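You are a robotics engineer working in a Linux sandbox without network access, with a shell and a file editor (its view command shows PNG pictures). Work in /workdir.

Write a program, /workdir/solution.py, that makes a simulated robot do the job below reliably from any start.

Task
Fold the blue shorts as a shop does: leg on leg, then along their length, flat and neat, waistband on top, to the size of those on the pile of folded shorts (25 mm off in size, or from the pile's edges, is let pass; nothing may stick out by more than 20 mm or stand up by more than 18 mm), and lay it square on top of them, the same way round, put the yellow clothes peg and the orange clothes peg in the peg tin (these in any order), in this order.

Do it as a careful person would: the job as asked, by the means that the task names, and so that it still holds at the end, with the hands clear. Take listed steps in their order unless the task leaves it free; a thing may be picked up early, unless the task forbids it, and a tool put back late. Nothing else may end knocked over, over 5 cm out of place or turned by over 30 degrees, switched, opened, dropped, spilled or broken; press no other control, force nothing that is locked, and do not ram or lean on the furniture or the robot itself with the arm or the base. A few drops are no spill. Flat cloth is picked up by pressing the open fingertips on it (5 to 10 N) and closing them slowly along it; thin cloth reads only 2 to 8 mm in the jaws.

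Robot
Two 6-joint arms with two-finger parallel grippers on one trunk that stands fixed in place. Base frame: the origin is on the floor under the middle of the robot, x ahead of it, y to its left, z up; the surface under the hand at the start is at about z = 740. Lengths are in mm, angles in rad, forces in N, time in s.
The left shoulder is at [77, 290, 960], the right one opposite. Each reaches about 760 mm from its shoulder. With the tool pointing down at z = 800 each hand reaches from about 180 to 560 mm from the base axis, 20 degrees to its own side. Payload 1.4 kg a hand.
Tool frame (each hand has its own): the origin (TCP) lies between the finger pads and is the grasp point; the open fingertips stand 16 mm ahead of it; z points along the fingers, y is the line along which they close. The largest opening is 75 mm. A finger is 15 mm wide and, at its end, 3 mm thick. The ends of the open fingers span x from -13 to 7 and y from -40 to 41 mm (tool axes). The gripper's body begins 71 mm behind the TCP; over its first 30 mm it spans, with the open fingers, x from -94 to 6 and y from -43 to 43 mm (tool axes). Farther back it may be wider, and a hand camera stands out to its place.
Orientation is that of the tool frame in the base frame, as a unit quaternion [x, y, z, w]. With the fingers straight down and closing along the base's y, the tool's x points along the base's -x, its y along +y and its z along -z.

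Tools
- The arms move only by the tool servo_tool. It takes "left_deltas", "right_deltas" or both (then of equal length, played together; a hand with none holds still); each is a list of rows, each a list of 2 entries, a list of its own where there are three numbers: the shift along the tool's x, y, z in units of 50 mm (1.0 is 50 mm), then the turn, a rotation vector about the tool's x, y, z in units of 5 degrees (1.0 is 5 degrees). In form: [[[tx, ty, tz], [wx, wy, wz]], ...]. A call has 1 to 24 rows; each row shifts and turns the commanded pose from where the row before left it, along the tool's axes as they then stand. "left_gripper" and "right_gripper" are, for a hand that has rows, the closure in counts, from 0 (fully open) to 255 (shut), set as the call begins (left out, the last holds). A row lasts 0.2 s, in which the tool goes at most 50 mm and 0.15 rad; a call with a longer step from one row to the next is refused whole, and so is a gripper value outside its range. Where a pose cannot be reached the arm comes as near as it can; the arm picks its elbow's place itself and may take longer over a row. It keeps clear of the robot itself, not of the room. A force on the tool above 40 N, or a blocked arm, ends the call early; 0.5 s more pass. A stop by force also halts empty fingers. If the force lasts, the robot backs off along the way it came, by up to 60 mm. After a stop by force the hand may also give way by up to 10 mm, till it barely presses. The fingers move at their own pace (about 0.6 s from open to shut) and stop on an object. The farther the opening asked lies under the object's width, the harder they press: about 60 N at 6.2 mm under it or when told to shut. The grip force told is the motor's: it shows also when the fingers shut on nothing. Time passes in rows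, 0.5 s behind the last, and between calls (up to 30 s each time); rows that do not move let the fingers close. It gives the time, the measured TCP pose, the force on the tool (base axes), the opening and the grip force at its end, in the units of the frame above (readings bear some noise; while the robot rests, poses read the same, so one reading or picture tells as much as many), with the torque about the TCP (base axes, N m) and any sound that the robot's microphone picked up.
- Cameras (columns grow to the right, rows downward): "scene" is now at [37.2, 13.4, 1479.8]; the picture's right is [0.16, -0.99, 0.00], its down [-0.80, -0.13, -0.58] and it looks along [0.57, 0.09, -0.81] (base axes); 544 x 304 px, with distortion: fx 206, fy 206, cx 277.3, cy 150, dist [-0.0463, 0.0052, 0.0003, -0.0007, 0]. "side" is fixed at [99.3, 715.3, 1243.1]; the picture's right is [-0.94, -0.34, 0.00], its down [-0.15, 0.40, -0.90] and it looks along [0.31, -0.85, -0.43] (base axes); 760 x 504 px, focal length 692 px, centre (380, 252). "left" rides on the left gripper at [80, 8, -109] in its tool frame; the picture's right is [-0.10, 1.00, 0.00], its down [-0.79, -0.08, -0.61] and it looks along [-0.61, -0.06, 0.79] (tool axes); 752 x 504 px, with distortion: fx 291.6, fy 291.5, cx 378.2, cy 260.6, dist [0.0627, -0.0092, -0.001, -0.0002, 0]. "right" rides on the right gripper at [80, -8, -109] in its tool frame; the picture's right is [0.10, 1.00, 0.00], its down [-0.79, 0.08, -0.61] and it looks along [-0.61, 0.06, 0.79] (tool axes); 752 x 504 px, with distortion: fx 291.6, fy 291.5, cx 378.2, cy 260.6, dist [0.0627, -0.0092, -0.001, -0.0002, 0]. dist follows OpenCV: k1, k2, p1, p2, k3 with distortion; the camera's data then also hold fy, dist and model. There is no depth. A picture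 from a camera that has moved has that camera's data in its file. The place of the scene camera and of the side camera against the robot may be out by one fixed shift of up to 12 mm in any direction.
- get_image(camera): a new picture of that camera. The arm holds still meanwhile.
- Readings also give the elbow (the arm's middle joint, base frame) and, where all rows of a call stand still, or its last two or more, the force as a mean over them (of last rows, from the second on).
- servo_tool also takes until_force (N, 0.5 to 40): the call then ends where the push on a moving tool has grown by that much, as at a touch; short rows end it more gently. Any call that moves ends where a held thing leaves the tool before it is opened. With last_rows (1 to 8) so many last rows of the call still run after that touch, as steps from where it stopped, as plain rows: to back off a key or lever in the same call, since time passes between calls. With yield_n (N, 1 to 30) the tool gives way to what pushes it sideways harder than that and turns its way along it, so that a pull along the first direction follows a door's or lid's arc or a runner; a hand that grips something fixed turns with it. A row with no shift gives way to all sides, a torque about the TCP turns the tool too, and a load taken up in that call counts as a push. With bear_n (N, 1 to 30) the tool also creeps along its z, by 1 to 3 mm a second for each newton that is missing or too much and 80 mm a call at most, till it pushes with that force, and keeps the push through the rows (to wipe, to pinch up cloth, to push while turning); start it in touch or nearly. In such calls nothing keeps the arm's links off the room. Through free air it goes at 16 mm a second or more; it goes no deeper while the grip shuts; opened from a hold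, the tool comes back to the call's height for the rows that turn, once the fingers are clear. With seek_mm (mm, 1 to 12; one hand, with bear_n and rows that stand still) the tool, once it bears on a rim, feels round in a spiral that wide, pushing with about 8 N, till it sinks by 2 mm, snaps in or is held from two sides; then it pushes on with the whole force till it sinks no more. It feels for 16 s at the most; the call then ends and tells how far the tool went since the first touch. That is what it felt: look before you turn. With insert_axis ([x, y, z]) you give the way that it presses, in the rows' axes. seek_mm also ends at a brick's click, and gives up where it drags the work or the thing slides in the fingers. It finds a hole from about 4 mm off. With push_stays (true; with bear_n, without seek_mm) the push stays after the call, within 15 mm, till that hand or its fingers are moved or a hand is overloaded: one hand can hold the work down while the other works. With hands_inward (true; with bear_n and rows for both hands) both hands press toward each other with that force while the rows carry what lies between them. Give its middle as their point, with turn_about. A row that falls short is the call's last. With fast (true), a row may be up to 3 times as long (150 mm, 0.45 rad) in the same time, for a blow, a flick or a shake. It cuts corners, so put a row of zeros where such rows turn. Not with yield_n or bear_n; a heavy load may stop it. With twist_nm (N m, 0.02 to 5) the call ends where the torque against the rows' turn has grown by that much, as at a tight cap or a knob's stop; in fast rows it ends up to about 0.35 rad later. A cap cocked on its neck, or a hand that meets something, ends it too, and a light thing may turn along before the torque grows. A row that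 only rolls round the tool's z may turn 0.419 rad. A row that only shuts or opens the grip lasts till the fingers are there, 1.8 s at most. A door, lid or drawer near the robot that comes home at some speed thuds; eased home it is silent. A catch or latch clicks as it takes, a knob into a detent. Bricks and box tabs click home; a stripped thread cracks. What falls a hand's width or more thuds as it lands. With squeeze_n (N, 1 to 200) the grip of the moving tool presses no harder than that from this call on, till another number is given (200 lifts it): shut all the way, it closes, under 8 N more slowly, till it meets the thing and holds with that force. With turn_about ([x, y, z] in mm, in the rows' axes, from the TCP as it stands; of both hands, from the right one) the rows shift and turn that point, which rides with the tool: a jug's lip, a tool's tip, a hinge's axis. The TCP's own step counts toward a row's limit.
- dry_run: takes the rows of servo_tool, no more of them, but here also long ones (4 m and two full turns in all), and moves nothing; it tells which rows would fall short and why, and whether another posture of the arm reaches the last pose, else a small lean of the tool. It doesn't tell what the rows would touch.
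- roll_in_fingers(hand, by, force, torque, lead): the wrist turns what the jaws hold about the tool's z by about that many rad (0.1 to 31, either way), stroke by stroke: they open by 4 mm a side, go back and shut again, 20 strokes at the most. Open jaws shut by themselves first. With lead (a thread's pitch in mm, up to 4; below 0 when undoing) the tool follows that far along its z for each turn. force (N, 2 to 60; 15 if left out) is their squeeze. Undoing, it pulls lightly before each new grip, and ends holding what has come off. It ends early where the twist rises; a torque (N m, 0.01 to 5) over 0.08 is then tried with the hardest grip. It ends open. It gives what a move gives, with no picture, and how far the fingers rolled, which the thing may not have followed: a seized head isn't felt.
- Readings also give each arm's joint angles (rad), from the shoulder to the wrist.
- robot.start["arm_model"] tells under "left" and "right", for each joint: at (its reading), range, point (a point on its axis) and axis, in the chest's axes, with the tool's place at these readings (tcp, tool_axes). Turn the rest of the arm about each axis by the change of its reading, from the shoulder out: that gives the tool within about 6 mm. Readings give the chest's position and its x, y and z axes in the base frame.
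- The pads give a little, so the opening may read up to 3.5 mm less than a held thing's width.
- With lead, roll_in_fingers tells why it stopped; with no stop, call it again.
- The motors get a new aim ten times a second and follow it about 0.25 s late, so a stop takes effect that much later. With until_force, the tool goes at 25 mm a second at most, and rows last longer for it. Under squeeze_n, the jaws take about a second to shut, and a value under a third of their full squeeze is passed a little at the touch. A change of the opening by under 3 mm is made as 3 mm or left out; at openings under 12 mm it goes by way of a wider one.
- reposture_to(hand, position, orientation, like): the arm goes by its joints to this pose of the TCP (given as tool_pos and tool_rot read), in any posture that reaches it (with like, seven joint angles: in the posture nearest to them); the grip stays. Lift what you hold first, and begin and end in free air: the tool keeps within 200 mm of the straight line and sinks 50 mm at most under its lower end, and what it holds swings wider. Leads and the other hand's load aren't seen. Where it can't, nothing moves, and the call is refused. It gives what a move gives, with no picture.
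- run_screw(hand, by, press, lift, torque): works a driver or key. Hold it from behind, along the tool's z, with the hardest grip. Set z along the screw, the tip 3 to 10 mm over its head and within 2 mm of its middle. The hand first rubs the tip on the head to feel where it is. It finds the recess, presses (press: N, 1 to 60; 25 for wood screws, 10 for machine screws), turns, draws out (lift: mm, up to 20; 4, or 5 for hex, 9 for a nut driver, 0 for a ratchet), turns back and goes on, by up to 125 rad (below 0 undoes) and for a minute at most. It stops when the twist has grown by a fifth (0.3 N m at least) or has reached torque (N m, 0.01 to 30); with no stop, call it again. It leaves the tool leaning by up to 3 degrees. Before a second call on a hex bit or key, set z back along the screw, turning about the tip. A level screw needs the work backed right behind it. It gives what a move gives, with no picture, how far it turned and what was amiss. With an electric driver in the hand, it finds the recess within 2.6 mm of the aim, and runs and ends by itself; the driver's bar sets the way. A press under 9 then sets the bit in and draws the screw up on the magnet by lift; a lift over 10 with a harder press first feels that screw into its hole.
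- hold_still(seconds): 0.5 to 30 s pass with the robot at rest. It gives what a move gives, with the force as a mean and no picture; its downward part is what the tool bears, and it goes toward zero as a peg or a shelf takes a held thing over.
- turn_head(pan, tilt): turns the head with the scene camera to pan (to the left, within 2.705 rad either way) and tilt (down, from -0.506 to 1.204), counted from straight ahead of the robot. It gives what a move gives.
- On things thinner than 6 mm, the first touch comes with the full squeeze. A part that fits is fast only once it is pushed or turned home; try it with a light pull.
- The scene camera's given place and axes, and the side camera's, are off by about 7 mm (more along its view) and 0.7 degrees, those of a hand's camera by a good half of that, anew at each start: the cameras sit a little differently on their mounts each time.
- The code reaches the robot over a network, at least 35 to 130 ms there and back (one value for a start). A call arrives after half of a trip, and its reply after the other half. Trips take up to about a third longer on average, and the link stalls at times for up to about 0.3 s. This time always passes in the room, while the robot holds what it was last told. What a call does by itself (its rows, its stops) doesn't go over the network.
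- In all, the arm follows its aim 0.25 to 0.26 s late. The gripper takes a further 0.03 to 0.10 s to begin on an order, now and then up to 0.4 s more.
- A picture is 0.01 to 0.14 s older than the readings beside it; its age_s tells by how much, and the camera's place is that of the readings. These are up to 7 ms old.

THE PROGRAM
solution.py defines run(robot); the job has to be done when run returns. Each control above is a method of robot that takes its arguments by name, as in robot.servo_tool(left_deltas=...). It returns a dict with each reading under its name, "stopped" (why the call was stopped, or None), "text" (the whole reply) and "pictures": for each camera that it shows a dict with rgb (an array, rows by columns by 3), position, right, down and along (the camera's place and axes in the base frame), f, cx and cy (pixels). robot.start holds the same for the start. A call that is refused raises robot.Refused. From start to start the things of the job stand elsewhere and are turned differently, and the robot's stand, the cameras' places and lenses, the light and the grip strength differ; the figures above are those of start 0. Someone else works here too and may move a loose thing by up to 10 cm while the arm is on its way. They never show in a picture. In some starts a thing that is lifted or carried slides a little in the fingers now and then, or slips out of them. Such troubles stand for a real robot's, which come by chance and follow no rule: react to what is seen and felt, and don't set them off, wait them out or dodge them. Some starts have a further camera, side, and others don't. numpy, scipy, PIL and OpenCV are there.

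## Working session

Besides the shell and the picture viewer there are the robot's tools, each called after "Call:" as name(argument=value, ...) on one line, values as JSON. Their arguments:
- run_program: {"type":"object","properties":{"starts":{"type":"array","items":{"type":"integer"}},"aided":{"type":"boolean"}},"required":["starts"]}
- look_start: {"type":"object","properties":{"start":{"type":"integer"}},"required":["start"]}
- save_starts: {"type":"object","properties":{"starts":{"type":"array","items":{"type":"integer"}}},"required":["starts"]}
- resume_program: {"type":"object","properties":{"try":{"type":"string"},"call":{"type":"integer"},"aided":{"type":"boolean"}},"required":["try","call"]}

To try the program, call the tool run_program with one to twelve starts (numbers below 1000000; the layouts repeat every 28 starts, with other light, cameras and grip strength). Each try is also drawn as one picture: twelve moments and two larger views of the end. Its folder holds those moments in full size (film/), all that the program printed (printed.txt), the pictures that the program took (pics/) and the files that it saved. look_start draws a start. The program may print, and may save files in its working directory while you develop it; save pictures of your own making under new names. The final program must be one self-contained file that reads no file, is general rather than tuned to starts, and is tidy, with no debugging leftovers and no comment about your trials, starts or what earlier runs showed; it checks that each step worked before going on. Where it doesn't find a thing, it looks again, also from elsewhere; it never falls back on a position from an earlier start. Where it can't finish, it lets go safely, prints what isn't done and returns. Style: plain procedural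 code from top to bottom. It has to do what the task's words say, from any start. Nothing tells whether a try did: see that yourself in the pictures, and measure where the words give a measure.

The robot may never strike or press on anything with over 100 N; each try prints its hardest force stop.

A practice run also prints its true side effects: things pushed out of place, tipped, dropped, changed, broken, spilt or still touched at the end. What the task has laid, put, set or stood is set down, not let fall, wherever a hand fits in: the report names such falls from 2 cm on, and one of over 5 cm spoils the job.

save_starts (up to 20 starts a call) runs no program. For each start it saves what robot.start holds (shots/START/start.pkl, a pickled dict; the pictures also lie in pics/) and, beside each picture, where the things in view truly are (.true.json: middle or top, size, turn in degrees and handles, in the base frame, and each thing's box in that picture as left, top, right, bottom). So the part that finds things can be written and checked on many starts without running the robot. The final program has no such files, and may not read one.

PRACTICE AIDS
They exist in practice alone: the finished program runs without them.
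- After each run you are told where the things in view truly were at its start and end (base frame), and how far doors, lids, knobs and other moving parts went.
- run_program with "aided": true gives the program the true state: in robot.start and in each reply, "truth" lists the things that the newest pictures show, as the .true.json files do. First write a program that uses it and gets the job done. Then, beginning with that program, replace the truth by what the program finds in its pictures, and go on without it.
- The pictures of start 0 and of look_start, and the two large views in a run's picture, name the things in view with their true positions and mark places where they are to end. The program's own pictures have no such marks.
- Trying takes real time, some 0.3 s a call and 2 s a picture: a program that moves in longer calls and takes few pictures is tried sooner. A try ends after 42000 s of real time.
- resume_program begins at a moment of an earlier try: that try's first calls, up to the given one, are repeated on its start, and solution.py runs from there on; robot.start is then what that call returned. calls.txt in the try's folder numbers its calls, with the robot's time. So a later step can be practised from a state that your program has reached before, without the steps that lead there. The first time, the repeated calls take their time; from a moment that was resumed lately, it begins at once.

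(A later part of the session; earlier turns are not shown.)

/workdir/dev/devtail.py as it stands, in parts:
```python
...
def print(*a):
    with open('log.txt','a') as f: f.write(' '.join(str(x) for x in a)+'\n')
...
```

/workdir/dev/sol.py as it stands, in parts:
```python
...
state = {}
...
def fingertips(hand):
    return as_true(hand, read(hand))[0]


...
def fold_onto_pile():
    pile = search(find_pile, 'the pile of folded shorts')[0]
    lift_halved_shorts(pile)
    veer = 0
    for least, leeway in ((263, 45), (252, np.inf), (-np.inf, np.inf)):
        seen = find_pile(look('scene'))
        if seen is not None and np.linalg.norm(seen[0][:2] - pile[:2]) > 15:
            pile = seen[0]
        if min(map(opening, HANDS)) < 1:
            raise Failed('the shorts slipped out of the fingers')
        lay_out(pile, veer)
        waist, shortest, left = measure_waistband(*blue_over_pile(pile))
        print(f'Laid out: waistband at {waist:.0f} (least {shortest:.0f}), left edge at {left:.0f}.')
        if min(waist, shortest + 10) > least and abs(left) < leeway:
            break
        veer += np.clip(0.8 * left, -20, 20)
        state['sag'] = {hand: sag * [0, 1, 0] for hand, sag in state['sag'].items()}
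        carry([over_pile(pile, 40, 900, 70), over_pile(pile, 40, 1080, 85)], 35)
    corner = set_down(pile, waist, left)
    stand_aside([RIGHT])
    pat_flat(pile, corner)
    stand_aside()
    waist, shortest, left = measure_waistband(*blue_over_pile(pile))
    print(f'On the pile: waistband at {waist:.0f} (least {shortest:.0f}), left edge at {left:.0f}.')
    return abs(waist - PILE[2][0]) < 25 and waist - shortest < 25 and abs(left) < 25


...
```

```bash
cd /workdir; sed -n 340,665p solution.py
```

```text
def find_flat_shorts(picture):
    return find_cloth(picture, 'blue', CLOTH_Z, FLAT_SHORTS, free_scale=True)


def find_halved_shorts(picture):
    return find_cloth(picture, 'blue', HALVED_Z, LEG_ON_LEG)


def find_pile(picture):
    return find_cloth(picture, 'red', PILE_EDGE_Z, PILE)


def find_peg(picture, colour, area=TABLE_AREA, step=2.0):
    """Frame of the bright, slim patch of the colour that is most like a peg, or None."""
    rgb, xy = top_view(picture, TABLE_Z + 9, area, step)
    mask = cv2.morphologyEx(coloured(rgb, colour), cv2.MORPH_CLOSE, np.ones((int(8 / step) | 1,) * 2))
    best, least = None, 2.5
    for patch in patches(mask)[:12]:
        points = xy[tuple(patch.T)].astype(np.float32)
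        hull = cv2.convexHull(points)
        if cv2.contourArea(hull) < 500:
            continue
        moments = cv2.moments(hull)
        heading = np.degrees(np.arctan2(2 * moments['mu11'], moments['mu20'] - moments['mu02'])) / 2
        local = within(np.array([0, 0, heading]), points)
        length, width = np.ptp(local, axis=0)
        middle = (local.min(0) + local.max(0)) / 2
        frame = np.array([*point((0, 0, heading), *middle, 0)[:2], heading])
        u, v = np.moveaxis(abs(within(frame, xy)), -1, 0)
        inside = (u < length / 2) & (v < width / 2)
        ring = (u < length / 2 + 14) & (v < width / 2 + 14) & ~inside
        bright = np.nanpercentile(rgb[inside][:, 0], 85)
        cost = (abs(length - 78) / 20 + max(width - 30, 0) / 6 + max(170 - bright, 0) / 25
                + 2 * (1 - coloured(rgb[ring], 'table').mean()))
        if cost < least:
            best, least = frame, cost
    return best


def find_tin(picture, area=TABLE_AREA, step=2.0):
    """Middle of the tin, from its silhouette on the plane of its rim, or None."""
    rgb, xy = top_view(picture, RIM_Z, area, step)
    tin, pegs = coloured(rgb, 'tin'), coloured(rgb, 'yellow') | coloured(rgb, 'orange')
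    reach = np.ones((int(44 / step) | 1,) * 2)
    # A peg inside hides part of the tin and tints what is near it.
    tin |= cv2.morphologyEx(tin, cv2.MORPH_CLOSE, reach) & cv2.dilate(pegs, reach)
    evidence = np.where(tin, 1, -coloured(rgb, 'table').astype(np.float32))
    eye = picture['position']
    shrink = (eye[2] - RIM_Z) / (eye[2] - TABLE_Z)
    angles = np.linspace(0, 2 * np.pi, 48)
    rim = TIN_RADIUS * np.stack([np.cos(angles), np.sin(angles)], -1)
    place, half = xy.mean((0, 1)), int(85 / step)
    for _ in range(3):
        foot = (0.94 * rim + place - eye[:2]) * shrink + eye[:2] - place
        body = np.zeros((2 * half + 1,) * 2, np.uint8)
        cv2.fillConvexPoly(body, cv2.convexHull(np.int32(np.round(np.vstack([rim, foot])[:, ::-1] / step + half))), 1)
        ring = cv2.dilate(body, cv2.getStructuringElement(cv2.MORPH_ELLIPSE, (int(28 / step) | 1,) * 2)) - body
        scores = [cv2.filter2D(evidence, -1, k / np.float32(k.sum()), borderType=cv2.BORDER_CONSTANT)
                  for k in (body, ring)]
        score = np.minimum(scores[0], 0.5 + scores[0] / 2) - 0.6 * scores[1]
        best = np.unravel_index(score.argmax(), score.shape)
        place = xy[best]
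    return place if scores[0][best] > 0.35 and scores[1][best] < -0.15 else None


def search(find, name):
    """Look for a thing with the scene camera, from other head poses if need be."""
    for view in (HEAD_VIEWS[0],) + HEAD_VIEWS:
        if view != state['head']:
            state['robot'].turn_head(pan=view[0], tilt=view[1])
            state['head'] = view
        found = find(look('scene'))
        if found is not None:
            return found
        stand_aside()
    raise Failed('cannot find ' + name)


# ---------------------------------------------------------------- calibrating

def align_hand_camera(hand):
    """With blue cloth behind the open fingers, put the camera where it sees their tips in place."""
    picture = look(hand)
    tip, rot = read(hand)
    misses = []
    for side in (-1, 1):
        expected = pixel(picture, tip + rot @ [4.3, side * (opening(hand) / 2 + 2), 2])
        column, row = np.round(expected).astype(int) - 25
        rows, columns = np.nonzero(coloured(picture['rgb'][row:row + 60, column:column + 51], 'blue') == 0)
        if len(rows) and rows.min() > 0:
            misses.append([column + columns[rows < rows.min() + 3].mean(), row + rows.min()] - expected)
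    if len(misses) == 2 and np.linalg.norm(misses[0] - misses[1]) < 10:
        depth = (tip - picture['position']) @ picture['axes'][2]
        state['camera error'][hand][:2] -= np.mean(misses, 0) * depth / picture['f']


def edge_view(hand, colour, z):
    """The hand's pose, its camera's place, and weighted rays from there to the edge of the cloth."""
    picture = look(hand)
    tip, rot = read(hand)
    edge, real = cloth_edge(picture, colour, z, around(tip, 400), 1.5)
    points = np.column_stack([edge, np.full(len(edge), z)])
    rays = points - picture['position']
    lengths = np.linalg.norm(rays, axis=1)
    weights = 250 * abs(rays[:, 2]) / lengths ** 2
    usable = real & (weights > 0.15)
    if colour == 'red':
        # The thick pile shows its true outline only from above, and only ahead of the fingers.
        usable &= (abs(rays[:, 2]) > 0.56 * lengths) & (pixel(picture, points)[:, 1] < pixel(picture, tip)[1] - 25)
    return tip, rot, picture['position'], rays[usable], weights[usable]


def locate_hand(hand, views, z, outline, frame, doubt):
    """Learn how the hand truly stands from its views of a known outline. Doubt is its likely offset."""
    count = sum(len(view[-1]) for view in views)
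    if count < 40:
        return False

    def gaps(q):
        parts = []
        for tip, rot, eye, rays, weights in views:
            skew = rot @ Rotation.from_rotvec(q[3:], degrees=True).as_matrix() @ rot.T
            eye, rays = tip + q[:3] + skew @ (eye - tip), rays @ skew.T
            parts.append(off_outline(within(frame, eye + rays * (z - eye[2]) / rays[:, 2:]), outline) * weights)
        return np.concatenate(parts)

    def misfit(q, tolerance):
        robust = tolerance * np.sqrt(np.log1p((gaps(q) / tolerance) ** 2))
        return np.concatenate([robust * np.sqrt(30 * len(views) / count), q / [*doubt, 2.2, 2.2, 2.2]])

    q = np.zeros(6)
    for tolerance in (20, 6, 2):
        q = least_squares(misfit, q, args=(tolerance,), x_scale=[4, 4, 4, 1, 1, 1], max_nfev=40).x
    if (gaps(q) < 4).mean() < 0.6 or np.linalg.norm(q[:3]) > 55 or np.linalg.norm(q[3:]) > 10:
        return False
    state['hand error'][hand] = q[:3], Rotation.from_rotvec(q[3:], degrees=True).as_matrix()
    return True


def locate_from(stations, width, colour, z, outline, frame, doubt):
    """Take the hands through these poses and locate them there, else from higher up and farther back."""
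    views = {hand: [] for hand in stations[0]}
    for poses in stations:
        go(poses, 100, grip=width)
        lost = list(poses)
        for _ in range(3):
            set_fingers(lost, width)
            for hand in tuple(lost):
                seen = views[hand] + [edge_view(hand, colour, z)]
                if locate_hand(hand, seen, z, outline, frame, doubt):
                    views[hand] = seen
                    lost.remove(hand)
            if not lost:
                break
            shift(lost, np.array([-25, 0, 30]), 45)
    return all(views.values())


# ---------------------------------------------------------------- leg on leg

def hem_in_view(frame):
    rgb, _ = top_view(look('scene'), TABLE_Z, (-16, -6, -280, 280), 2.0, frame)
    return coloured(rgb, 'table').mean() > 0.5


def slide_shorts_out(frame):
    """Press on the shorts with both hands and slide them away from the robot's platform."""
    slide = np.array([max(243 - frame[0], 30), 0, 0])
    spots = {LEFT: point(frame, 400, 165, CLOTH_Z), RIGHT: point(frame, 400, -165, CLOTH_Z)}
    poses = {hand: (spot, leaning(hand, spot + slide, 0)) for hand, spot in spots.items()}
    go({hand: (p + [-40, 0, 150], r) for hand, (p, r) in poses.items()}, 100)
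    press(poses, 75, 15)
    shift(HANDS, slide, 15)
    shift(HANDS, np.array([-20, 0, 110]), 45)
    stand_aside()


def survey_flat_shorts():
    """Their frame, once they lie clear of the platform. Their size tells the scene camera's height."""
    scale = search(find_flat_shorts, 'the flat blue shorts')[1]
    height = state['robot'].start['pictures']['scene']['position'][2] - CLOTH_Z
    state['camera error']['scene'][2] += height * (1 / scale - 1)
    for slides_left in (2, 1, 0):
        frame = search(find_flat_shorts, 'the flat blue shorts')[0]
        if hem_in_view(frame) or not slides_left:
            return frame
        slide_shorts_out(frame)


def pinch_hem(frame, rot):
    """Gather the left leg's hem near its corner. One finger starts off the edge, so that both plies come along."""
    for u, least in ((18, 2.9), (18, 2.9), (24, 2.9), (14, 0.7), (28, 0.7)):
        press({LEFT: (point(frame, u, 280, CLOTH_Z), rot)}, 54, 12)
        pinch([LEFT])
        if opening(LEFT) > least:
            return
        set_fingers([LEFT], 54)
        shift([LEFT], np.array([0, 0, 55]), 45)
    raise Failed('cannot pinch the hem')


def across_rotation(frame, u, z, roll, stretch):
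    """The least tilt, and its rotation, in which the left hand reaches the far leg's outer edge."""
    for tilt in (0, 10, 15, 20, 25, 30, 35):
        rot = downward(frame[2] - 90, tilt)
        if reachable(LEFT, as_read(LEFT, (point(frame, u, -296, z), rot @ turn('x', roll))), stretch):
            break
    return tilt, rot


def smooth_hem(frame):
    """The pinched corner stays standing. Spread the fingers behind it: the lower holds, the other strokes."""
    rot = across_rotation(frame, 100, 790, 7, 498)[1]
    for u in (100, 68):
        press({LEFT: (point(frame, u, -290, HALVED_Z), rot @ turn('x', 7))}, 18, 14)
        start = fingertips(LEFT)
        for width, back in ((37, 17), (56, 25), (75, 34)):
            shift([LEFT], (start + turn('z', frame[2]) @ [-back, 4, 0] - fingertips(LEFT)) * [1, 1, 0], grip=width)
        go({LEFT: (aim_of(LEFT)[0], rot @ turn('x', -4))})
        lift_off(LEFT, 60)


def locate_at_hem(frame, tilt):
    """The left hand's errors where it will let go and where it will pinch, or None."""
    go({LEFT: (point(frame, 70, 170, 820), downward(frame[2]))}, 100, grip=40)
    set_fingers([LEFT], 40)
    align_hand_camera(LEFT)
    errors = []
    for v, rot in ((-295, downward(frame[2] - 90, tilt)), (285, downward(frame[2] + 90, tilt))):
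        go({LEFT: (point(frame, 50, 0, 850), downward(frame[2]))}, 100)
        pose = point(frame, 35, v, 805), rot
        if not locate_from([{LEFT: pose}], 40, 'blue', CLOTH_Z, FLAT_SHORTS, frame, (12, 12, 8)):
            go({LEFT: (point(frame, 50, 0, 950), downward(frame[2]))}, 100)
            return None
        errors.append(state['hand error'][LEFT])
    return errors


def fold_leg_on_leg():
    """Lay the left leg on the right one. False if it still lies where it was."""
    for _ in range(3):
        frame = survey_flat_shorts()
        heading, tilt = frame[2], across_rotation(frame, 85, 790, 0, 492)[0]
        errors = locate_at_hem(frame, tilt)
        if errors:
            break
        stand_aside()
    else:
        raise Failed('the hand camera does not see the hem where it should be')
    state['camera error']['scene'][:2] -= (errors[0][0] + errors[1][0])[:2] / 2

    # A low arc that bulges forward keeps the leg taut, so that it lands without pleats.
    pinch_hem(frame, downward(heading + 90, tilt))
    end = point(frame, 50, -within(frame, fingertips(LEFT))[1] - 2, CLOTH_Z + 38)
    state['hand error'][LEFT] = errors[0]
    start = aim_of(LEFT)[0]
    arc = []
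    for s in np.linspace(0, 1, 25)[1:]:
        tip = start + (end - start) * s + turn('z', heading) @ [80 * np.sin(np.pi * s) ** 0.8, 0, 0]
        tip[2] = CLOTH_Z + np.interp(s, [0, 0.04, 0.1, 0.17, 0.25, 0.42, 0.93, 1], [0, 36, 59, 69, 69, 56, 54, 44])
        arc.append((tip, downward(heading + 90 - 180 * min(1, 2 * s) ** 0.8, tilt * abs(2 * s - 1))))
    follow({LEFT: arc}, 149)
    settle(LEFT, end, 2)
    shift([LEFT], np.array([0, 0, CLOTH_Z + 12 - fingertips(LEFT)[2]]), 12)
    set_fingers([LEFT], 30)
    shift([LEFT], np.array([0, 0, 65]))
    smooth_hem(frame)
    go({LEFT: (np.array([330, 200, 950.0]), downward(-40, 10))}, 100)
    stand_aside()
    rgb, _ = top_view(look('scene'), CLOTH_Z, (20, 150, 80, 280), 4.0, frame)
    return coloured(rgb, 'blue').mean() < 0.5


# ---------------------------------------------------------------- along the length, onto the pile

def holding(frame, u, z, pitch, right_tilt):
    """Both hands' poses on a line across the frame, the fingers pitched forward by pitch.

    The right hand is tilted only as far as its reach needs, to keep its camera over the cloth.
    The left turns with the pitch to point along its arm, which lets it reach farthest.
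    """
    forward = turn('y', -pitch)
    rots = {LEFT: turn('z', -np.interp(pitch, [60, 90], [0, 12])) @ forward @ downward(-90, 33),
            RIGHT: forward @ downward(85, right_tilt)}
    return {hand: (point(frame, u, state['grips'][hand], z), turn('z', frame[2]) @ rots[hand]) for hand in HANDS}


def sagged(waypoints):
    return {hand: [(w[hand][0] + state['sag'][hand], w[hand][1]) for w in waypoints] for hand in HANDS}


def carry(waypoints, step):
    return follow(sagged(waypoints), step)


def over_pile(pile, u, z, pitch, right_tilt=-8, stretch=506):
    """Holding poses within reach: the left hand may pitch more and the right less, else u is cut short."""
    def reaches(hand, pose):
        return reachable(hand, as_read(hand, (pose[0] + state['sag'][hand], pose[1])), stretch)

    for u in np.arange(u, u - 300, -4):
        lefts = [holding(pile, u, z, p, right_tilt)[LEFT] for p in np.arange(pitch, 91, 5)]
        left = next((pose for pose in lefts if reaches(LEFT, pose)), None)
        if left:
            rights = [holding(pile, u, z, p, right_tilt)[RIGHT] for p in np.arange(pitch, 15, -5)]
            return {LEFT: left, RIGHT: next((pose for pose in rights if reaches(RIGHT, pose)), rights[0])}
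    raise Failed('the pile is out of reach')


def allow_for_sag(poses, axes):
    """Add what the hands miss the poses by to their later aims, sideways alike for both."""
    misses = np.array([poses[hand][0] - fingertips(hand) for hand in HANDS])
    misses[:, 1] = misses[:, 1].mean()
    for hand, miss in zip(HANDS, misses):
        state['sag'][hand] = np.clip(state['sag'][hand] + miss * axes, -60, 60)


def pinch_across(fold, tilt, hands):
    """Gather both legs in each of the hands. The opening tells one leg from two; with one, try farther in."""
    for attempts_left in (3, 2, 1, 0):
        spots = holding(fold, 0, HALVED_Z - 2, 0, tilt)
        press({hand: spots[hand] for hand in hands}, 75, 13)
        for hand in hands:
            missing = 9 - state['reading'][hand + '_wrist_force'][2]
```

```bash
cd /workdir; ls; ls tries | tail -30; cat dev/un.py; cat dev/unv.py; cat dev/u062.txt
```

```text
__pycache__
dev
pics
runs
shots
solution.py
start0
view
"""un.py file : true end points in the true pile frame. Lines: start pilex piley yaw | mid(3) c1(3) c2(3) c3(3) c4(3) neck(3)"""
import sys,numpy as np,sol as S
for l in open(sys.argv[1]):
    a=np.array(l.replace(',',' ').replace('[',' ').replace(']',' ').split(),float)
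    if not len(a): continue
    s,(x,y,yaw),P=int(a[0]),a[1:4],a[4:].reshape(-1,3)
    f=np.array([*S.point((x,y,yaw+90),-139,158,0)[:2],yaw+90]); w=np.c_[S.within(f,P),P[:,2]].round().astype(int)
    print(s,'L%-2d'%(s%28),'mid',w[0],'hem',w[1],w[2],'waist',w[3],w[4],'neck',w[5])
"""unv.py out run cols res starts... : top views of the last scene picture, in the pile's frame as the same camera saw it at first"""
import sys,glob,numpy as np,cv2,cam,sol as S
from top import view,tile,scenes
out,run,cols,res=sys.argv[1:5]; ims=[]
for s in sys.argv[5:]:
    fs=scenes(run,s); S.state['camera error']={'scene':np.zeros(3)}
    sc=S.find_flat_shorts(S.corrected(cam.loadpic(fs[1]),'scene'))
    p0=cam.loadpic(fs[0]); S.state['camera error']['scene'][2]=(p0['position'][2]-744)*(1/sc[1]-1)
    pile=next(r for r in (S.find_pile(S.corrected(cam.loadpic(f),'scene')) for f in fs[1:]) if r)[0]
    im=view(fs[-1],pile,S.state['camera error']['scene'],float(res),z=785,area=(-190,340,-400,60)); cv2.putText(im,s,(4,16),0,0.6,(255,255,0),2); ims.append(im)
tile(out,ims,int(cols))
812 547 -245 -89 525 -218 781 608 -391 781 591 -393 774 669 -268 794 685 -260 779 667 -80 789
814 589 -171 -85 570 -149 781 651 -328 782 648 -323 773 711 -196 790 727 -186 779 702 -6 791
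820 482 -279 -91 464 -253 780 545 -429 779 528 -430 773 609 -302 790 619 -312 781 615 -122 788
821 614 -248 -88 597 -224 781 704 -387 784 684 -381 773 741 -262 788 749 -285 780 734 -91 778
826 638 -171 -93 620 -146 781 675 -332 778 662 -329 775 759 -207 790 777 -209 779 776 -20 787
827 509 -272 -90 485 -248 781 564 -431 771 560 -413 773 626 -304 795 641 -294 780 632 -115 792
831 630 -233 -92 609 -212 781 680 -394 786 656 -392 772 749 -266 796 756 -275 779 763 -86 785
834 550 -271 -88 526 -247 781 618 -418 779 593 -426 778 668 -298 787 689 -287 780 666 -111 796
835 519 -234 -87 494 -204 781 583 -388 777 572 -375 773 641 -234 793 654 -240 780 618 -50 773
838 614 -321 -91 596 -305 781 674 -480 776 643 -492 774 744 -357 789 754 -346 778 742 -168 794ls: cannot access 'tries': No such file or directory
```

```bash
cd /workdir; ls runs | tail -5; ls runs/062* | head -30; for d in runs/062*/*821* runs/062*821*; do [ -d $d ] && { echo $d; cat $d/printed.txt; cut -c1-200 $d/calls.txt | head -90; }; done
```

```text
062_start831
062_start834
062_start835
062_start837
062_start838
runs/062_start812:
calls.txt
film
film.png
pics
printed.txt
solution.py

runs/062_start814:
calls.txt
film
film.png
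pics
printed.txt
solution.py

runs/062_start820:
calls.txt
film
film.png
pics
printed.txt
solution.py

runs/062_start821:
calls.txt
film
film.png
pics
printed.txt
runs/062_start821
Move cut short: stopped in row 2 (left hand): the force on the tool passed its limit at 40 N (the readings are from after the stop); the commanded pose is now the measured one
Laid out: waistband at 276 (least 274), left edge at 2.
On the pile: waistband at 267 (least 264), left edge at 2.
Done: the blue shorts folded square on the pile
Done: the orange peg in the tin
Done: the yellow peg in the tin
1 1.8 s servo_tool
2 2.9 s turn_head
3 3.0 s get_image
4 3.2 s get_image
5 3.5 s get_image
6 4.7 s servo_tool
7 5.5 s servo_tool
8 5.5 s get_image
9 6.5 s servo_tool
10 8.3 s servo_tool
11 9.0 s servo_tool
12 9.1 s get_image
13 11.1 s servo_tool
14 12.8 s servo_tool
15 13.6 s servo_tool
16 13.6 s get_image
17 14.8 s servo_tool
18 16.2 s servo_tool
19 17.9 s servo_tool
20 19.1 s servo_tool
21 22.8 s servo_tool
22 24.1 s servo_tool
23 29.4 s servo_tool
24 30.4 s servo_tool
25 31.1 s servo_tool
26 32.3 s servo_tool
27 33.2 s servo_tool
28 34.6 s servo_tool
29 35.5 s servo_tool
30 36.9 s servo_tool
31 38.2 s servo_tool
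32 39.0 s servo_tool
33 39.8 s servo_tool
34 41.0 s servo_tool
35 42.0 s servo_tool
36 43.9 s servo_tool
37 45.4 s servo_tool
38 46.7 s servo_tool
39 47.9 s servo_tool
40 49.2 s servo_tool
41 50.4 s servo_tool
42 51.2 s servo_tool
43 52.1 s servo_tool
44 54.1 s servo_tool
45 55.4 s servo_tool
46 57.6 s servo_tool
47 57.6 s get_image
48 57.7 s get_image
49 58.0 s get_image
50 60.5 s servo_tool
51 61.3 s servo_tool
52 61.4 s get_image
53 61.7 s get_image
54 62.7 s servo_tool
55 63.4 s servo_tool
56 63.5 s get_image
57 63.8 s get_image
58 64.8 s servo_tool
59 66.2 s servo_tool
60 66.9 s servo_tool
61 67.0 s get_image
62 67.4 s get_image
63 68.7 s servo_tool
64 70.1 s servo_tool
65 71.8 s servo_tool
66 73.6 s servo_tool
67 75.5 s servo_tool
68 76.7 s servo_tool
69 82.4 s servo_tool
70 83.7 s servo_tool
71 85.3 s servo_tool
72 87.2 s servo_tool
73 87.3 s get_image
74 90.0 s servo_tool
75 91.6 s servo_tool
76 91.7 s dry_run
77 93.7 s servo_tool
78 94.9 s servo_tool
79 96.3 s servo_tool
80 96.3 s get_image
81 97.6 s servo_tool
82 98.4 s servo_tool
83 99.4 s servo_tool
84 104.9 s servo_tool
85 106.5 s servo_tool
86 107.6 s servo_tool
87 109.6 s servo_tool
88 110.9 s servo_tool
89 111.7 s servo_tool
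90 113.0 s servo_tool
```

```bash
cd /workdir; for f in $(find runs -name printed.txt | grep -E "/0(59|60|61|62)" | sort); do echo "$f: $(grep -E 'Laid|On the' $f | sed 's/Laid out: waistband at//; s/On the pile: waistband at/ => /; s/left edge at//' | tr '\n' ' ')"; done
```

```text
runs/059_start700/printed.txt: 
runs/059_start702/printed.txt: 
runs/059_start708/printed.txt: 
runs/059_start709/printed.txt: 
runs/059_start710/printed.txt: 
runs/059_start714/printed.txt: 
runs/059_start715/printed.txt: 
runs/059_start719/printed.txt: 
runs/059_start720/printed.txt: 
runs/059_start721/printed.txt: 
runs/059_start724/printed.txt: 
runs/059_start727/printed.txt: 
runs/060_start729/printed.txt:  280 (least 276),  -2.  =>  266 (least 266),  -12. 
runs/060_start731/printed.txt:  280 (least 278),  -6.  =>  268 (least 266),  -6. 
runs/060_start732/printed.txt:  270 (least 268),  5.  =>  266 (least 262),  4. 
runs/060_start733/printed.txt:  280 (least 276),  2.  =>  268 (least 264),  -2. 
runs/060_start734/printed.txt:  272 (least 270),  -14.  =>  264 (least 260),  -12. 
runs/060_start735/printed.txt:  288 (least 284),  6.  =>  272 (least 266),  -2. 
runs/060_start739/printed.txt:  280 (least 276),  -4.  =>  264 (least 260),  -4. 
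runs/060_start740/printed.txt:  280 (least 276),  11.  =>  266 (least 260),  6. 
runs/060_start741/printed.txt:  276 (least 274),  -4.  =>  264 (least 260),  0. 
runs/060_start744/printed.txt:  286 (least 278),  12.  =>  274 (least 268),  4. 
runs/060_start745/printed.txt:  284 (least 280),  6.  =>  268 (least 262),  0. 
runs/060_start746/printed.txt:  280 (least 272),  12.  =>  272 (least 266),  6. 
runs/061_start757/printed.txt: 
runs/061_start758/printed.txt: 
runs/061_start762/printed.txt: 
runs/061_start764/printed.txt: 
runs/061_start766/printed.txt: 
runs/061_start767/printed.txt: 
runs/061_start768/printed.txt: 
runs/061_start771/printed.txt: 
runs/061_start772/printed.txt: 
runs/061_start777/printed.txt: 
runs/061_start792/printed.txt: 
runs/061_start800/printed.txt: 
runs/062_start812/printed.txt:  278 (least 272),  10.  =>  270 (least 264),  6. 
runs/062_start814/printed.txt:  278 (least 274),  2.  =>  270 (least 266),  0. 
runs/062_start820/printed.txt:  282 (least 280),  8.  =>  270 (least 268),  4. 
runs/062_start821/printed.txt:  276 (least 274),  2.  =>  267 (least 264),  2. 
runs/062_start822/printed.txt:  284 (least 276),  26.  =>  270 (least 262),  12. 
runs/062_start826/printed.txt:  278 (least 272),  14.  =>  272 (least 268),  2. 
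runs/062_start827/printed.txt:  272 (least 266),  14.  =>  264 (least 260),  4. 
runs/062_start831/printed.txt:  272 (least 270),  8.  =>  264 (least 262),  -2. 
runs/062_start834/printed.txt:  286 (least 282),  0.  =>  270 (least 266),  4. 
runs/062_start835/printed.txt:  274 (least 258),  34.  =>  261 (least 250),  24. 
runs/062_start837/printed.txt:  282 (least 278),  12.  =>  274 (least 270),  4. 
runs/062_start838/printed.txt:  280 (least 274),  10.  =>  270 (least 264),  4. 
```

View /workdir/runs/062_start821/film.png

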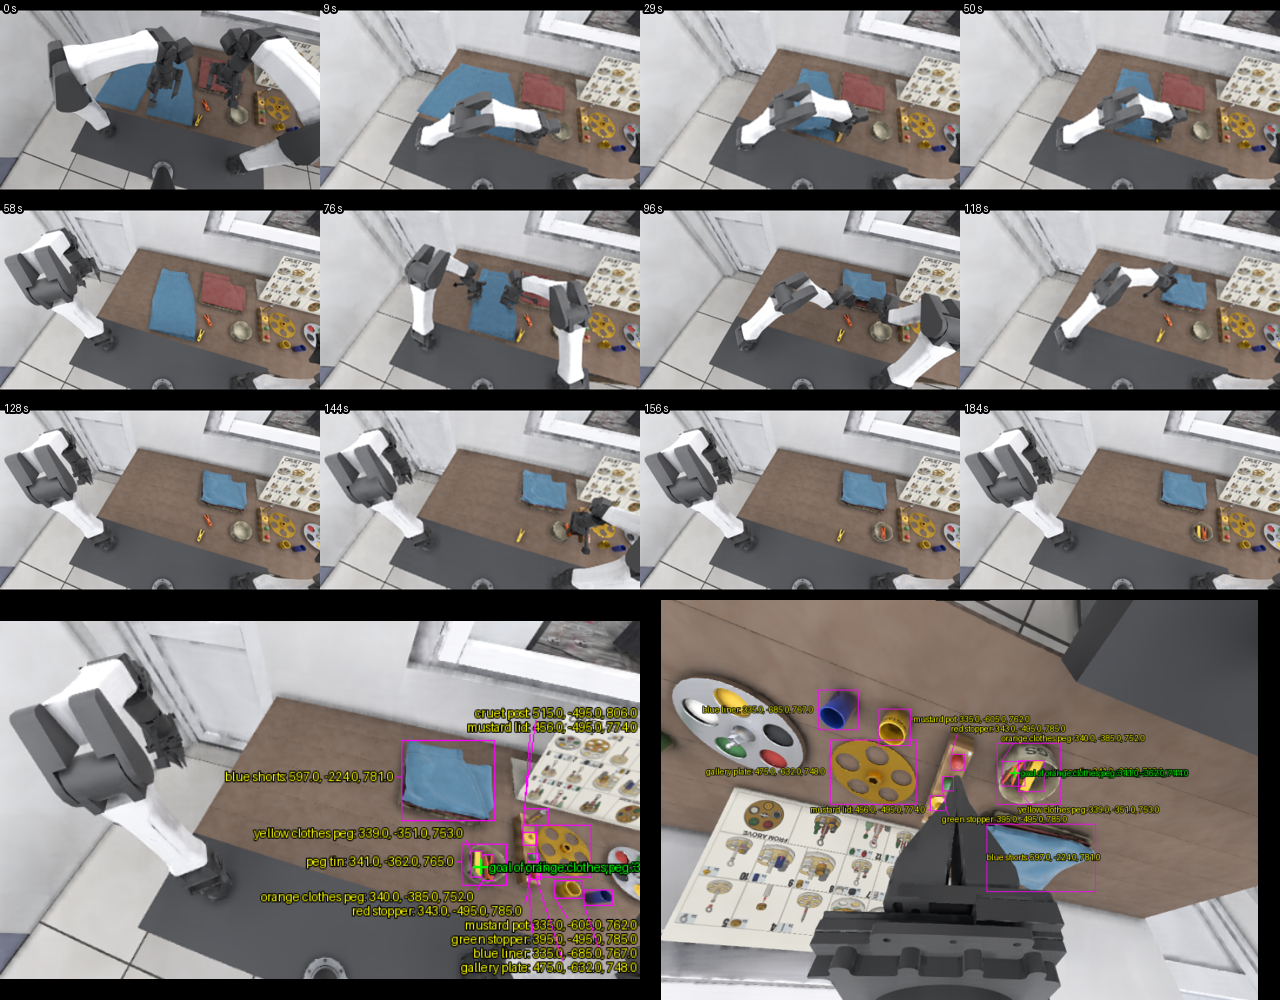

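```bash
cd /workdir; cat dev/devtail.py; echo ------; cat dev/pattail.py; echo -----; cat dev/ev.py; ls runs/062_start821/pics | head -50; ls runs/062_start821/film
```

```text
# ---- development logging
import traceback,re
np.set_printoptions(precision=1,suppress=True,linewidth=200)
def print(*a):
    with open('log.txt','a') as f: f.write(' '.join(str(x) for x in a)+'\n')
def _st(tag,hands=HANDS):
    r=state['reading']
    print(tag,'t=%.0f'%r['time_s'],*[f"| {h[0]} {fingertips(h).round().astype(int)} d={(read(h)[0]-state['aim'][h][0]).round().astype(int)} Fz={r[h+'_wrist_force'][2]:.0f} w={opening(h)}" for h in hands])
def _truth(name='blue shorts'):
    return next((t for t in state.get('truth') or [] if t['name']==name and 'centre' in t),None)
def look(camera):
    r=state['robot'].get_image(camera=camera); state['truth']=r.get('truth')
    for t in r.get('truth') or []:
        if t['name']=='folded red shorts' and 'centre' in t: state['tpile']=np.array([*point((*t['centre'][:2],t['yaw']+90),-139,158,0)[:2],t['yaw']+90])
    return corrected(r['pictures'][camera],camera)
def _rep(tag,frame=None,full=False):
    t=_truth()
    if t is None: return
    c=np.array(t['own_corners']+[t['neck']]); f=state.get('tpile') if frame is None else frame
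    if f is not None: print('   ',tag,'top',t['top_z'],np.c_[within(f,c),c[:,2]].round().astype(int).tolist())
    if f is not None and full:
        c=np.array(t['corners']+[t['centre']]); print('        box',np.c_[within(f,c),c[:,2]].round().astype(int).tolist(),t.get('lies_open'),{k:v for k,v in t.items() if k not in ('name','centre','corners','top_z','own_corners','neck','box','lies_open')})
def _wrap(name,after):
    f=globals()[name]
    def g(*a,**k):
        r=f(*a,**k); after(r,*a); return r
    globals()[name]=g
_wrap('locate_hand',lambda r,h,*a:print('  locate',h,'red' if a[1]==PILE_EDGE_Z else 'blue',r,state['hand error'][h][0].round(),Rotation.from_matrix(state['hand error'][h][1]).as_rotvec(degrees=True),[len(v[-1]) for v in a[0]]))
_wrap('align_hand_camera',lambda r,h:print('  mount',state['camera error'][h]))
_wrap('survey_flat_shorts',lambda r:(print('flat',r),_rep('true',np.zeros(3))))
_wrap('press',lambda r,p,*a:(_st('press',list(p)),[look(h) for h in p if PRESSPICS]))
_wrap('smooth_hem',lambda r,f:_st('smoothed',[LEFT]))
_wrap('pinch',lambda r,h:_st('pinch',h))
_wrap('find_halved_shorts',lambda r,p:(print('halved',r and r[0],'scene err',state['camera error']['scene']),_rep('true',np.zeros(3))))
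_wrap('find_pile',lambda r,p:print('pile',r and r[0],'true',state.get('tpile')))
_wrap('lift_halved_shorts',lambda r,p:(_st('hang'),print('  grips',np.array(list(state['grips'].values())))))
_wrap('allow_for_sag',lambda r,p,a:_st('sag'))
_wrap('blue_over_pile',lambda r,p:_rep('REP',full=True))
_wrap('peg_ahead',lambda r,*a:print('  peg ahead %.0f'%r[0],'w',opening(RIGHT)))
_wrap('pick_up_peg',lambda r,c,p:_st(f'pick {c} {p} {r}',[RIGHT]))
_wrap('set_peg_in_tin',lambda r,c,t,*a:print('  set',r,t,*[np.array((_truth(n) or {}).get('centre',[0])) for n in (c+' clothes peg','peg tin')]))
_wrap('lower_peg',lambda r,z:print('  lower miss',r,'Fz',state['reading']['right_wrist_force'][2]))
def _over(r,g):
    if RIGHT not in g or min(p[2] for p in g.values())<790: return print('  down to',*[(g[h]-fingertips(h)).round() for h in g],'d',*[(read(h)[0]-state['aim'][h][0]).round() for h in g])
    look(RIGHT); T={t['name']:np.array(t['centre']) for t in state['truth'] or [] if 'centre' in t}
    print('  over',[(n[:6],(c-T['peg tin']).round()) for n,c in T.items() if 'clothes' in n and c[2]>785 and 'peg tin' in T])
_wrap('come_down_to',_over)
_follow=follow
def follow(*a,**k):
    t0=state['reading']['time_s']; r=_follow(*a,**k); x=state['reading']['text']
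    if 'out of reach' in x: print('   !!',[l[:200] for l in x.split('\n') if 'out of reach' in l],[np.round(apart(state['aim'][h],read(h)),2).tolist() for h in HANDS])
    elif max(apart(state['aim'][h],read(h))[0] for h in a[0])>55: print('   ??',[np.round(apart(state['aim'][h],read(h)),2).tolist() for h in HANDS],[l[:160] for l in x.split('\n') if not re.match(r'(time_s|left_|right_|chest|head|left joints|right joints)',l)][:3])
    return r
_wrap('set_fingers',lambda r,h,w:_st('release',h) if w==22 else None)
class _Dry:
    def __init__(s,r): s.r=r
    def __getattr__(s,n): return getattr(s.r,n)
    def dry_run(s,**k):
        r=s.r.dry_run(**k); print('   dry',r['text'][:200]); return r
    def reposture_to(s,**k):
        print('   REPOSTURE',k['hand'],np.round(apart(state['aim'][k['hand']],read(k['hand'])),2)); return s.r.reposture_to(**k)
_run=run
def run(robot):
    try: _run(_Dry(robot)); _st('end',[])
    except Exception: print(traceback.format_exc())
PRESSPICS=False
------

def pegs_in_order(): return ()
def _pat(tag):
    look('scene'); _rep(tag,full=True); t=_truth('peg tin'); print('    tin',t and t['centre'])
_wrap('set_down',lambda r,*a:(state.update(patting=1),_pat('DOWN')))
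_wrap('lift_off',lambda r,*a:_pat('PAT') if state.get('patting') else None)
-----
"""ev.py runs... : the packet's extents in the pile's true frame, from the true points"""
import sys,re,glob,ast,numpy as np
R=[]
for d in sorted(sum([glob.glob(f'/workdir/runs/{a}_start*') for a in sys.argv[1:]],[])):
    try: t=open(d+'/log.txt').read()
    except: continue
    r=re.findall(r'REP top (\S+) (\[.*\])\n +box (\[\[.*?\]\])',t)
    if not r: continue
    s=int(d.split('start')[1]); top=float(r[-1][0]); own=np.array(ast.literal_eval(r[-1][1])); P=np.vstack([own,ast.literal_eval(r[-1][2])])
    e=np.array([P[:,0].min(),P[:,0].max()-278,P[:,1].max(),P[:,1].min()+317]); z=np.array([e[1]-e[0],e[2]-e[3]])
    bad=(abs(e)>25).any() or (abs(z)>25).any() or top>808
    R.append([*e,*z,top]); print(f'{d.split("/")[-1][:3]} {s:4d} L{s%28:<2d} near %4d far %4d left %4d right %4d | len %4d wid %4d | top %d'%(*e,*z,top),'waist2-1 %4d %4d'%tuple(own[2,:2]-own[3,:2]),'hem %4d %4d | %4d %4d'%(*own[0,:2],*own[1,:2]),'n=%d'%(len(r)-1),'BAD' if bad else '')
print('median',np.median(R,0),'mad',1.48*np.median(abs(R-np.median(R,0)),0).round())
000_left.json
000_left.png
000_right.json
000_right.png
000_scene.json
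000_scene.png
000_side.json
000_side.png
003_scene.json
003_scene.png
004_scene.json
004_scene.png
005_scene.json
005_scene.png
008_left.json
008_left.png
013_left.json
013_left.png
017_left.json
017_left.png
056_scene.json
056_scene.png
057_scene.json
057_scene.png
058_scene.json
058_scene.png
061_left.json
061_left.png
062_right.json
062_right.png
066_left.json
066_left.png
067_right.json
067_right.png
071_left.json
071_left.png
072_right.json
072_right.png
086_scene.json
086_scene.png
094_scene.json
094_scene.png
118_scene.json
118_scene.png
119_scene.json
119_scene.png
120_scene.json
120_scene.png
121_scene.json
121_scene.png
00_0s.png
01_9s.png
02_29s.png
03_50s.png
04_58s.png
05_76s.png
06_96s.png
07_118s.png
08_128s.png
09_144s.png
10_156s.png
11_184s.png
```

```bash
cd /workdir/dev; python ev.py 05? 061 | grep -vE "n=1 " | tail -30; for f in $(grep -l "Laid out" ../runs/05*/log.txt ../runs/061*/log.txt); do n=$(grep -c "Laid out" $f); [ $n -gt 1 ] && { echo $f; grep -E "Laid out|On the pile" $f; }; done; grep -l "force on the tool passed" ../runs/05*/log.txt ../runs/06*/log.txt ../runs/06*/printed.txt
```

```text
052  663 L19 near   -7 far   -8 left   13 right   32 | len   -1 wid  -19 | top 813 waist2-1  -13  -12 hem  211 -285 |  204 -283 n=2 BAD
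054  681 L9  near   -2 far  -11 left    9 right   11 | len   -9 wid   -2 | top 810 waist2-1  -11   -5 hem  218 -306 |  208 -294 n=3 BAD
054  691 L19 near    1 far   -4 left   21 right   19 | len   -5 wid    2 | top 819 waist2-1  -11  -14 hem  203 -298 |  197 -272 n=2 BAD
055  691 L19 near   27 far   16 left   -2 right    0 | len  -11 wid   -2 | top 815 waist2-1  -21   -5 hem  221 -317 |  209 -303 n=4 BAD
056  676 L4  near  -17 far  -11 left   -2 right    6 | len    6 wid   -8 | top 801 waist2-1  -13  -18 hem  189 -311 |  180 -307 n=3 
057  676 L4  near   16 far   18 left    3 right   11 | len    2 wid   -8 | top 820 waist2-1  -21  -25 hem  217 -306 |  204 -306 n=3 BAD
median [ -8.  -2.   2.   4.   6.  -4. 802.] mad [5.92 5.92 5.92 8.88 7.4  8.88 2.96]
../runs/052_start663/log.txt
Laid out: waistband at 262 (least 248), left edge at 20.
Laid out: waistband at 262 (least 248), left edge at 23.
On the pile: waistband at 260 (least 252), left edge at 16.
../runs/054_start681/log.txt
Laid out: waistband at 257 (least 214), left edge at -32.
Laid out: waistband at 250 (least 212), left edge at -74.
Laid out: waistband at 258 (least 252), left edge at 13.
On the pile: waistband at 258 (least 252), left edge at 8.
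../runs/054_start691/log.txt
Laid out: waistband at 262 (least 250), left edge at 19.
Laid out: waistband at 262 (least 250), left edge at 16.
On the pile: waistband at 261 (least 252), left edge at 20.
../runs/050_start632/log.txt
../runs/062_start821/printed.txt
```

```bash
cd /workdir; grep -n -B8 -A4 "force on the tool passed" runs/050_start632/log.txt | cut -c1-220; grep -h "^press" runs/061*/log.txt | head -60 | cut -c1-160
```

```text
1-  peg ahead -9 w 45.2
2-pick orange [ 456.1 -217.1   25.5] 744.1498702604083 t=109 | r [ 435 -216  776] d=[ -7  -9 -10] Fz=-4 w=18.2
3-  peg ahead -5 w 18.2
4-  lower miss [29.2 -5.6 24. ] Fz 14.2
5-  lower miss [23.1 -1.5 22.7] Fz 13.1
6:Move cut short: stopped in row 18 (right hand): the force on the tool passed its limit at 40 N (the readings are from after the stop); the commanded pose is now the measured one
7-  lower miss [22.6 -2.4 25.6] Fz 3.2
8-  set True [ 414. -336.] [ 425. -353.  752.] [ 425. -337.  765.]
9-Done: orange
10-  peg ahead -8 w 45.2
press t=20 | l [278 595 748] d=[ 3  5 26] Fz=12 w=54.0
press t=42 | l [368  24 749] d=[ 7  1 27] Fz=10 w=17.5
press t=52 | l [335  22 749] d=[ 6 -1 27] Fz=11 w=17.9
press t=81 | l [470 278 748] d=[ 7  5 27] Fz=11 w=74.9 | r [478  64 752] d=[ 5  4 22] Fz=5 w=74.9
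press t=117 | l [533 -26 784] d=[21 -7 49] Fz=13 w=7.2
press t=127 | l [501 -76 787] d=[15 -9 42] Fz=10 w=7.2
press t=20 | l [294 590 740] d=[ 5  1 18] Fz=7 w=54.0
press t=44 | l [376  16 741] d=[ 5  0 18] Fz=8 w=18.4
press t=54 | l [341  16 741] d=[ 3 -3 17] Fz=8 w=17.8
press t=80 | l [470 273 746] d=[ 7 -2 23] Fz=10 w=74.8 | r [468  59 747] d=[ 7  2 22] Fz=5 w=75.1
press t=121 | l [483 -39 774] d=[ 8 -1 35] Fz=12 w=7.0
press t=128 | l [459 -89 778] d=[ 5 -7 40] Fz=11 w=7.6
press t=19 | l [342 496 749] d=[ 7  2 24] Fz=16 w=53.6
press t=43 | l [411 -85 753] d=[ 7 -4 34] Fz=10 w=18.0
press t=53 | l [380 -81 752] d=[10 -3 33] Fz=10 w=17.7
press t=79 | l [514 158 750] d=[ 9  2 25] Fz=8 w=75.0 | r [515 -57 746] d=[ 7  4 21] Fz=5 w=75.0
press t=113 | l [ 504 -147  783] d=[ 19 -12  47] Fz=7 w=8.1
press t=120 | l [ 474 -201  786] d=[ 10 -17  48] Fz=8 w=7.8
press t=14 | l [581 376 752] d=[16  3 37] Fz=10 w=74.8 | r [587  57 764] d=[21 18 54] Fz=9 w=74.8
press t=34 | l [279 496 745] d=[ 4  2 21] Fz=19 w=53.6
press t=55 | l [363 -75 748] d=[ 6 -4 24] Fz=8 w=18.0
press t=66 | l [331 -75 748] d=[ 6 -5 27] Fz=10 w=17.6
press t=91 | l [462 181 746] d=[ 8  0 25] Fz=8 w=75.2 | r [468 -31 753] d=[ 6  4 33] Fz=11 w=75.2
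press t=126 | l [ 393 -138  775] d=[ 8 -6 39] Fz=11 w=7.6
press t=134 | l [ 361 -190  779] d=[  6 -13  36] Fz=7 w=7.6
press t=20 | l [333 445 751] d=[ 9  1 25] Fz=24 w=53.8
press t=40 | l [ 414 -135  754] d=[ 8 -9 33] Fz=7 w=18.2
press t=50 | l [ 384 -137  754] d=[ 13 -10  36] Fz=8 w=18.2
press t=78 | l [487  99 753] d=[11 -1 32] Fz=10 w=75.0 | r [ 454 -113  747] d=[ 4  0 28] Fz=11 w=74.8
press t=112 | l [ 584 -183  774] d=[10 -3 32] Fz=5 w=7.7
press t=118 | l [ 554 -235  774] d=[  8 -13  45] Fz=7 w=7.7
press t=20 | l [349 430 743] d=[ 8  7 19] Fz=15 w=53.8
press t=44 | l [ 429 -151  748] d=[ 9 -7 29] Fz=6 w=17.6
press t=60 | l [ 396 -149  748] d=[ 8 -7 27] Fz=7 w=17.8
press t=87 | l [504  86 752] d=[11 -1 30] Fz=9 w=74.7 | r [ 510 -125  750] d=[ 7  4 26] Fz=8 w=75.0
press t=123 | l [ 580 -214  788] d=[-3 -2 32] Fz=7 w=7.5
press t=134 | l [ 545 -257  789] d=[-9  2 21] Fz=6 w=7.6
press t=18 | l [344 496 745] d=[ 5  3 22] Fz=14 w=53.8
press t=38 | l [430 -82 749] d=[ 9 -2 30] Fz=8 w=17.9
press t=50 | l [396 -81 750] d=[ 6 -3 29] Fz=8 w=18.2
press t=76 | l [514 159 749] d=[ 7  2 25] Fz=7 w=74.5 | r [516 -56 750] d=[ 5  4 26] Fz=8 w=74.8
press t=110 | l [ 500 -170  779] d=[15 -6 40] Fz=8 w=7.3
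press t=120 | l [ 464 -221  781] d=[  6 -13  41] Fz=8 w=7.3
press t=21 | l [232 493 744] d=[-1  1 19] Fz=17 w=53.8
press t=43 | l [323 -79 747] d=[ 4 -4 18] Fz=8 w=17.8
press t=53 | l [288 -75 746] d=[ 6 -2 24] Fz=10 w=18.2
press t=81 | l [417 177 745] d=[-18  16   0] Fz=10 w=74.9 | r [417 -36 748] d=[ 6  2 28] Fz=12 w=74.9
press t=121 | l [ 430 -125  778] d=[-20   6  -6] Fz=10 w=7.3
press t=128 | l [ 400 -174  781] d=[-21   3   2] Fz=13 w=7.3
press t=18 | l [341 492 743] d=[ 7  5 19] Fz=14 w=53.8
press t=39 | l [435 -83 747] d=[ 7 -2 31] Fz=7 w=17.6
press t=51 | l [401 -81 748] d=[ 6 -2 31] Fz=8 w=17.9
press t=79 | l [521 166 750] d=[ 9  1 32] Fz=9 w=74.9 | r [538 -45 745] d=[ 5  4 19] Fz=5 w=74.9
press t=122 | l [ 588 -118  775] d=[ 9 -5 36] Fz=6 w=8.6
press t=131 | l [ 559 -166  776] d=[  9 -10  40] Fz=6 w=7.0
press t=18 | l [355 498 746] d=[ 9  4 22] Fz=14 w=53.6
press t=38 | l [429 -77 752] d=[ 9  1 34] Fz=8 w=17.6
press t=51 | l [400 -81 752] d=[ 8 -4 33] Fz=9 w=18.0
press t=78 | l [513 158 748] d=[ 7 -2 25] Fz=7 w=74.9 | r [522 -58 748] d=[ 7  4 24] Fz=7 w=74.9
press t=119 | l [ 503 -143  783] d=[ 19 -11  50] Fz=10 w=7.9
```

```bash
cd /workdir/dev; sed -i 's/for least, leeway in ((263, 45), (252, np.inf), (-np.inf, np.inf)):/for least, leeway in ((263, 28), (252, 36), (-np.inf, np.inf)):/' sol.py; grep -n "leeway" sol.py
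cat > tracetail.py <<'E'

def pegs_in_order(): return ()
_follow2=follow
def follow(*a,**k):
    r=_follow2(*a,**k)
    rd=state['reading']
    F=max(np.linalg.norm(rd[h+'_wrist_force']) for h in HANDS)
    if rd['stopped'] or F>22: print('   FORCE %.0f'%F,rd['stopped'] and 'STOP','t=%.1f'%rd['time_s'],[f'{f.name}:{f.lineno}' for f in traceback.extract_stack()[-7:-1]],[(fingertips(h).round(),rd[h+'_wrist_force']) for h in a[0]])
    return r
E
cat sol.py devtail.py tracetail.py > ../solution.py
```

```text
793:    for least, leeway in ((263, 28), (252, 36), (-np.inf, np.inf)):
802:        if min(waist, shortest + 10) > least and abs(left) < leeway:
```

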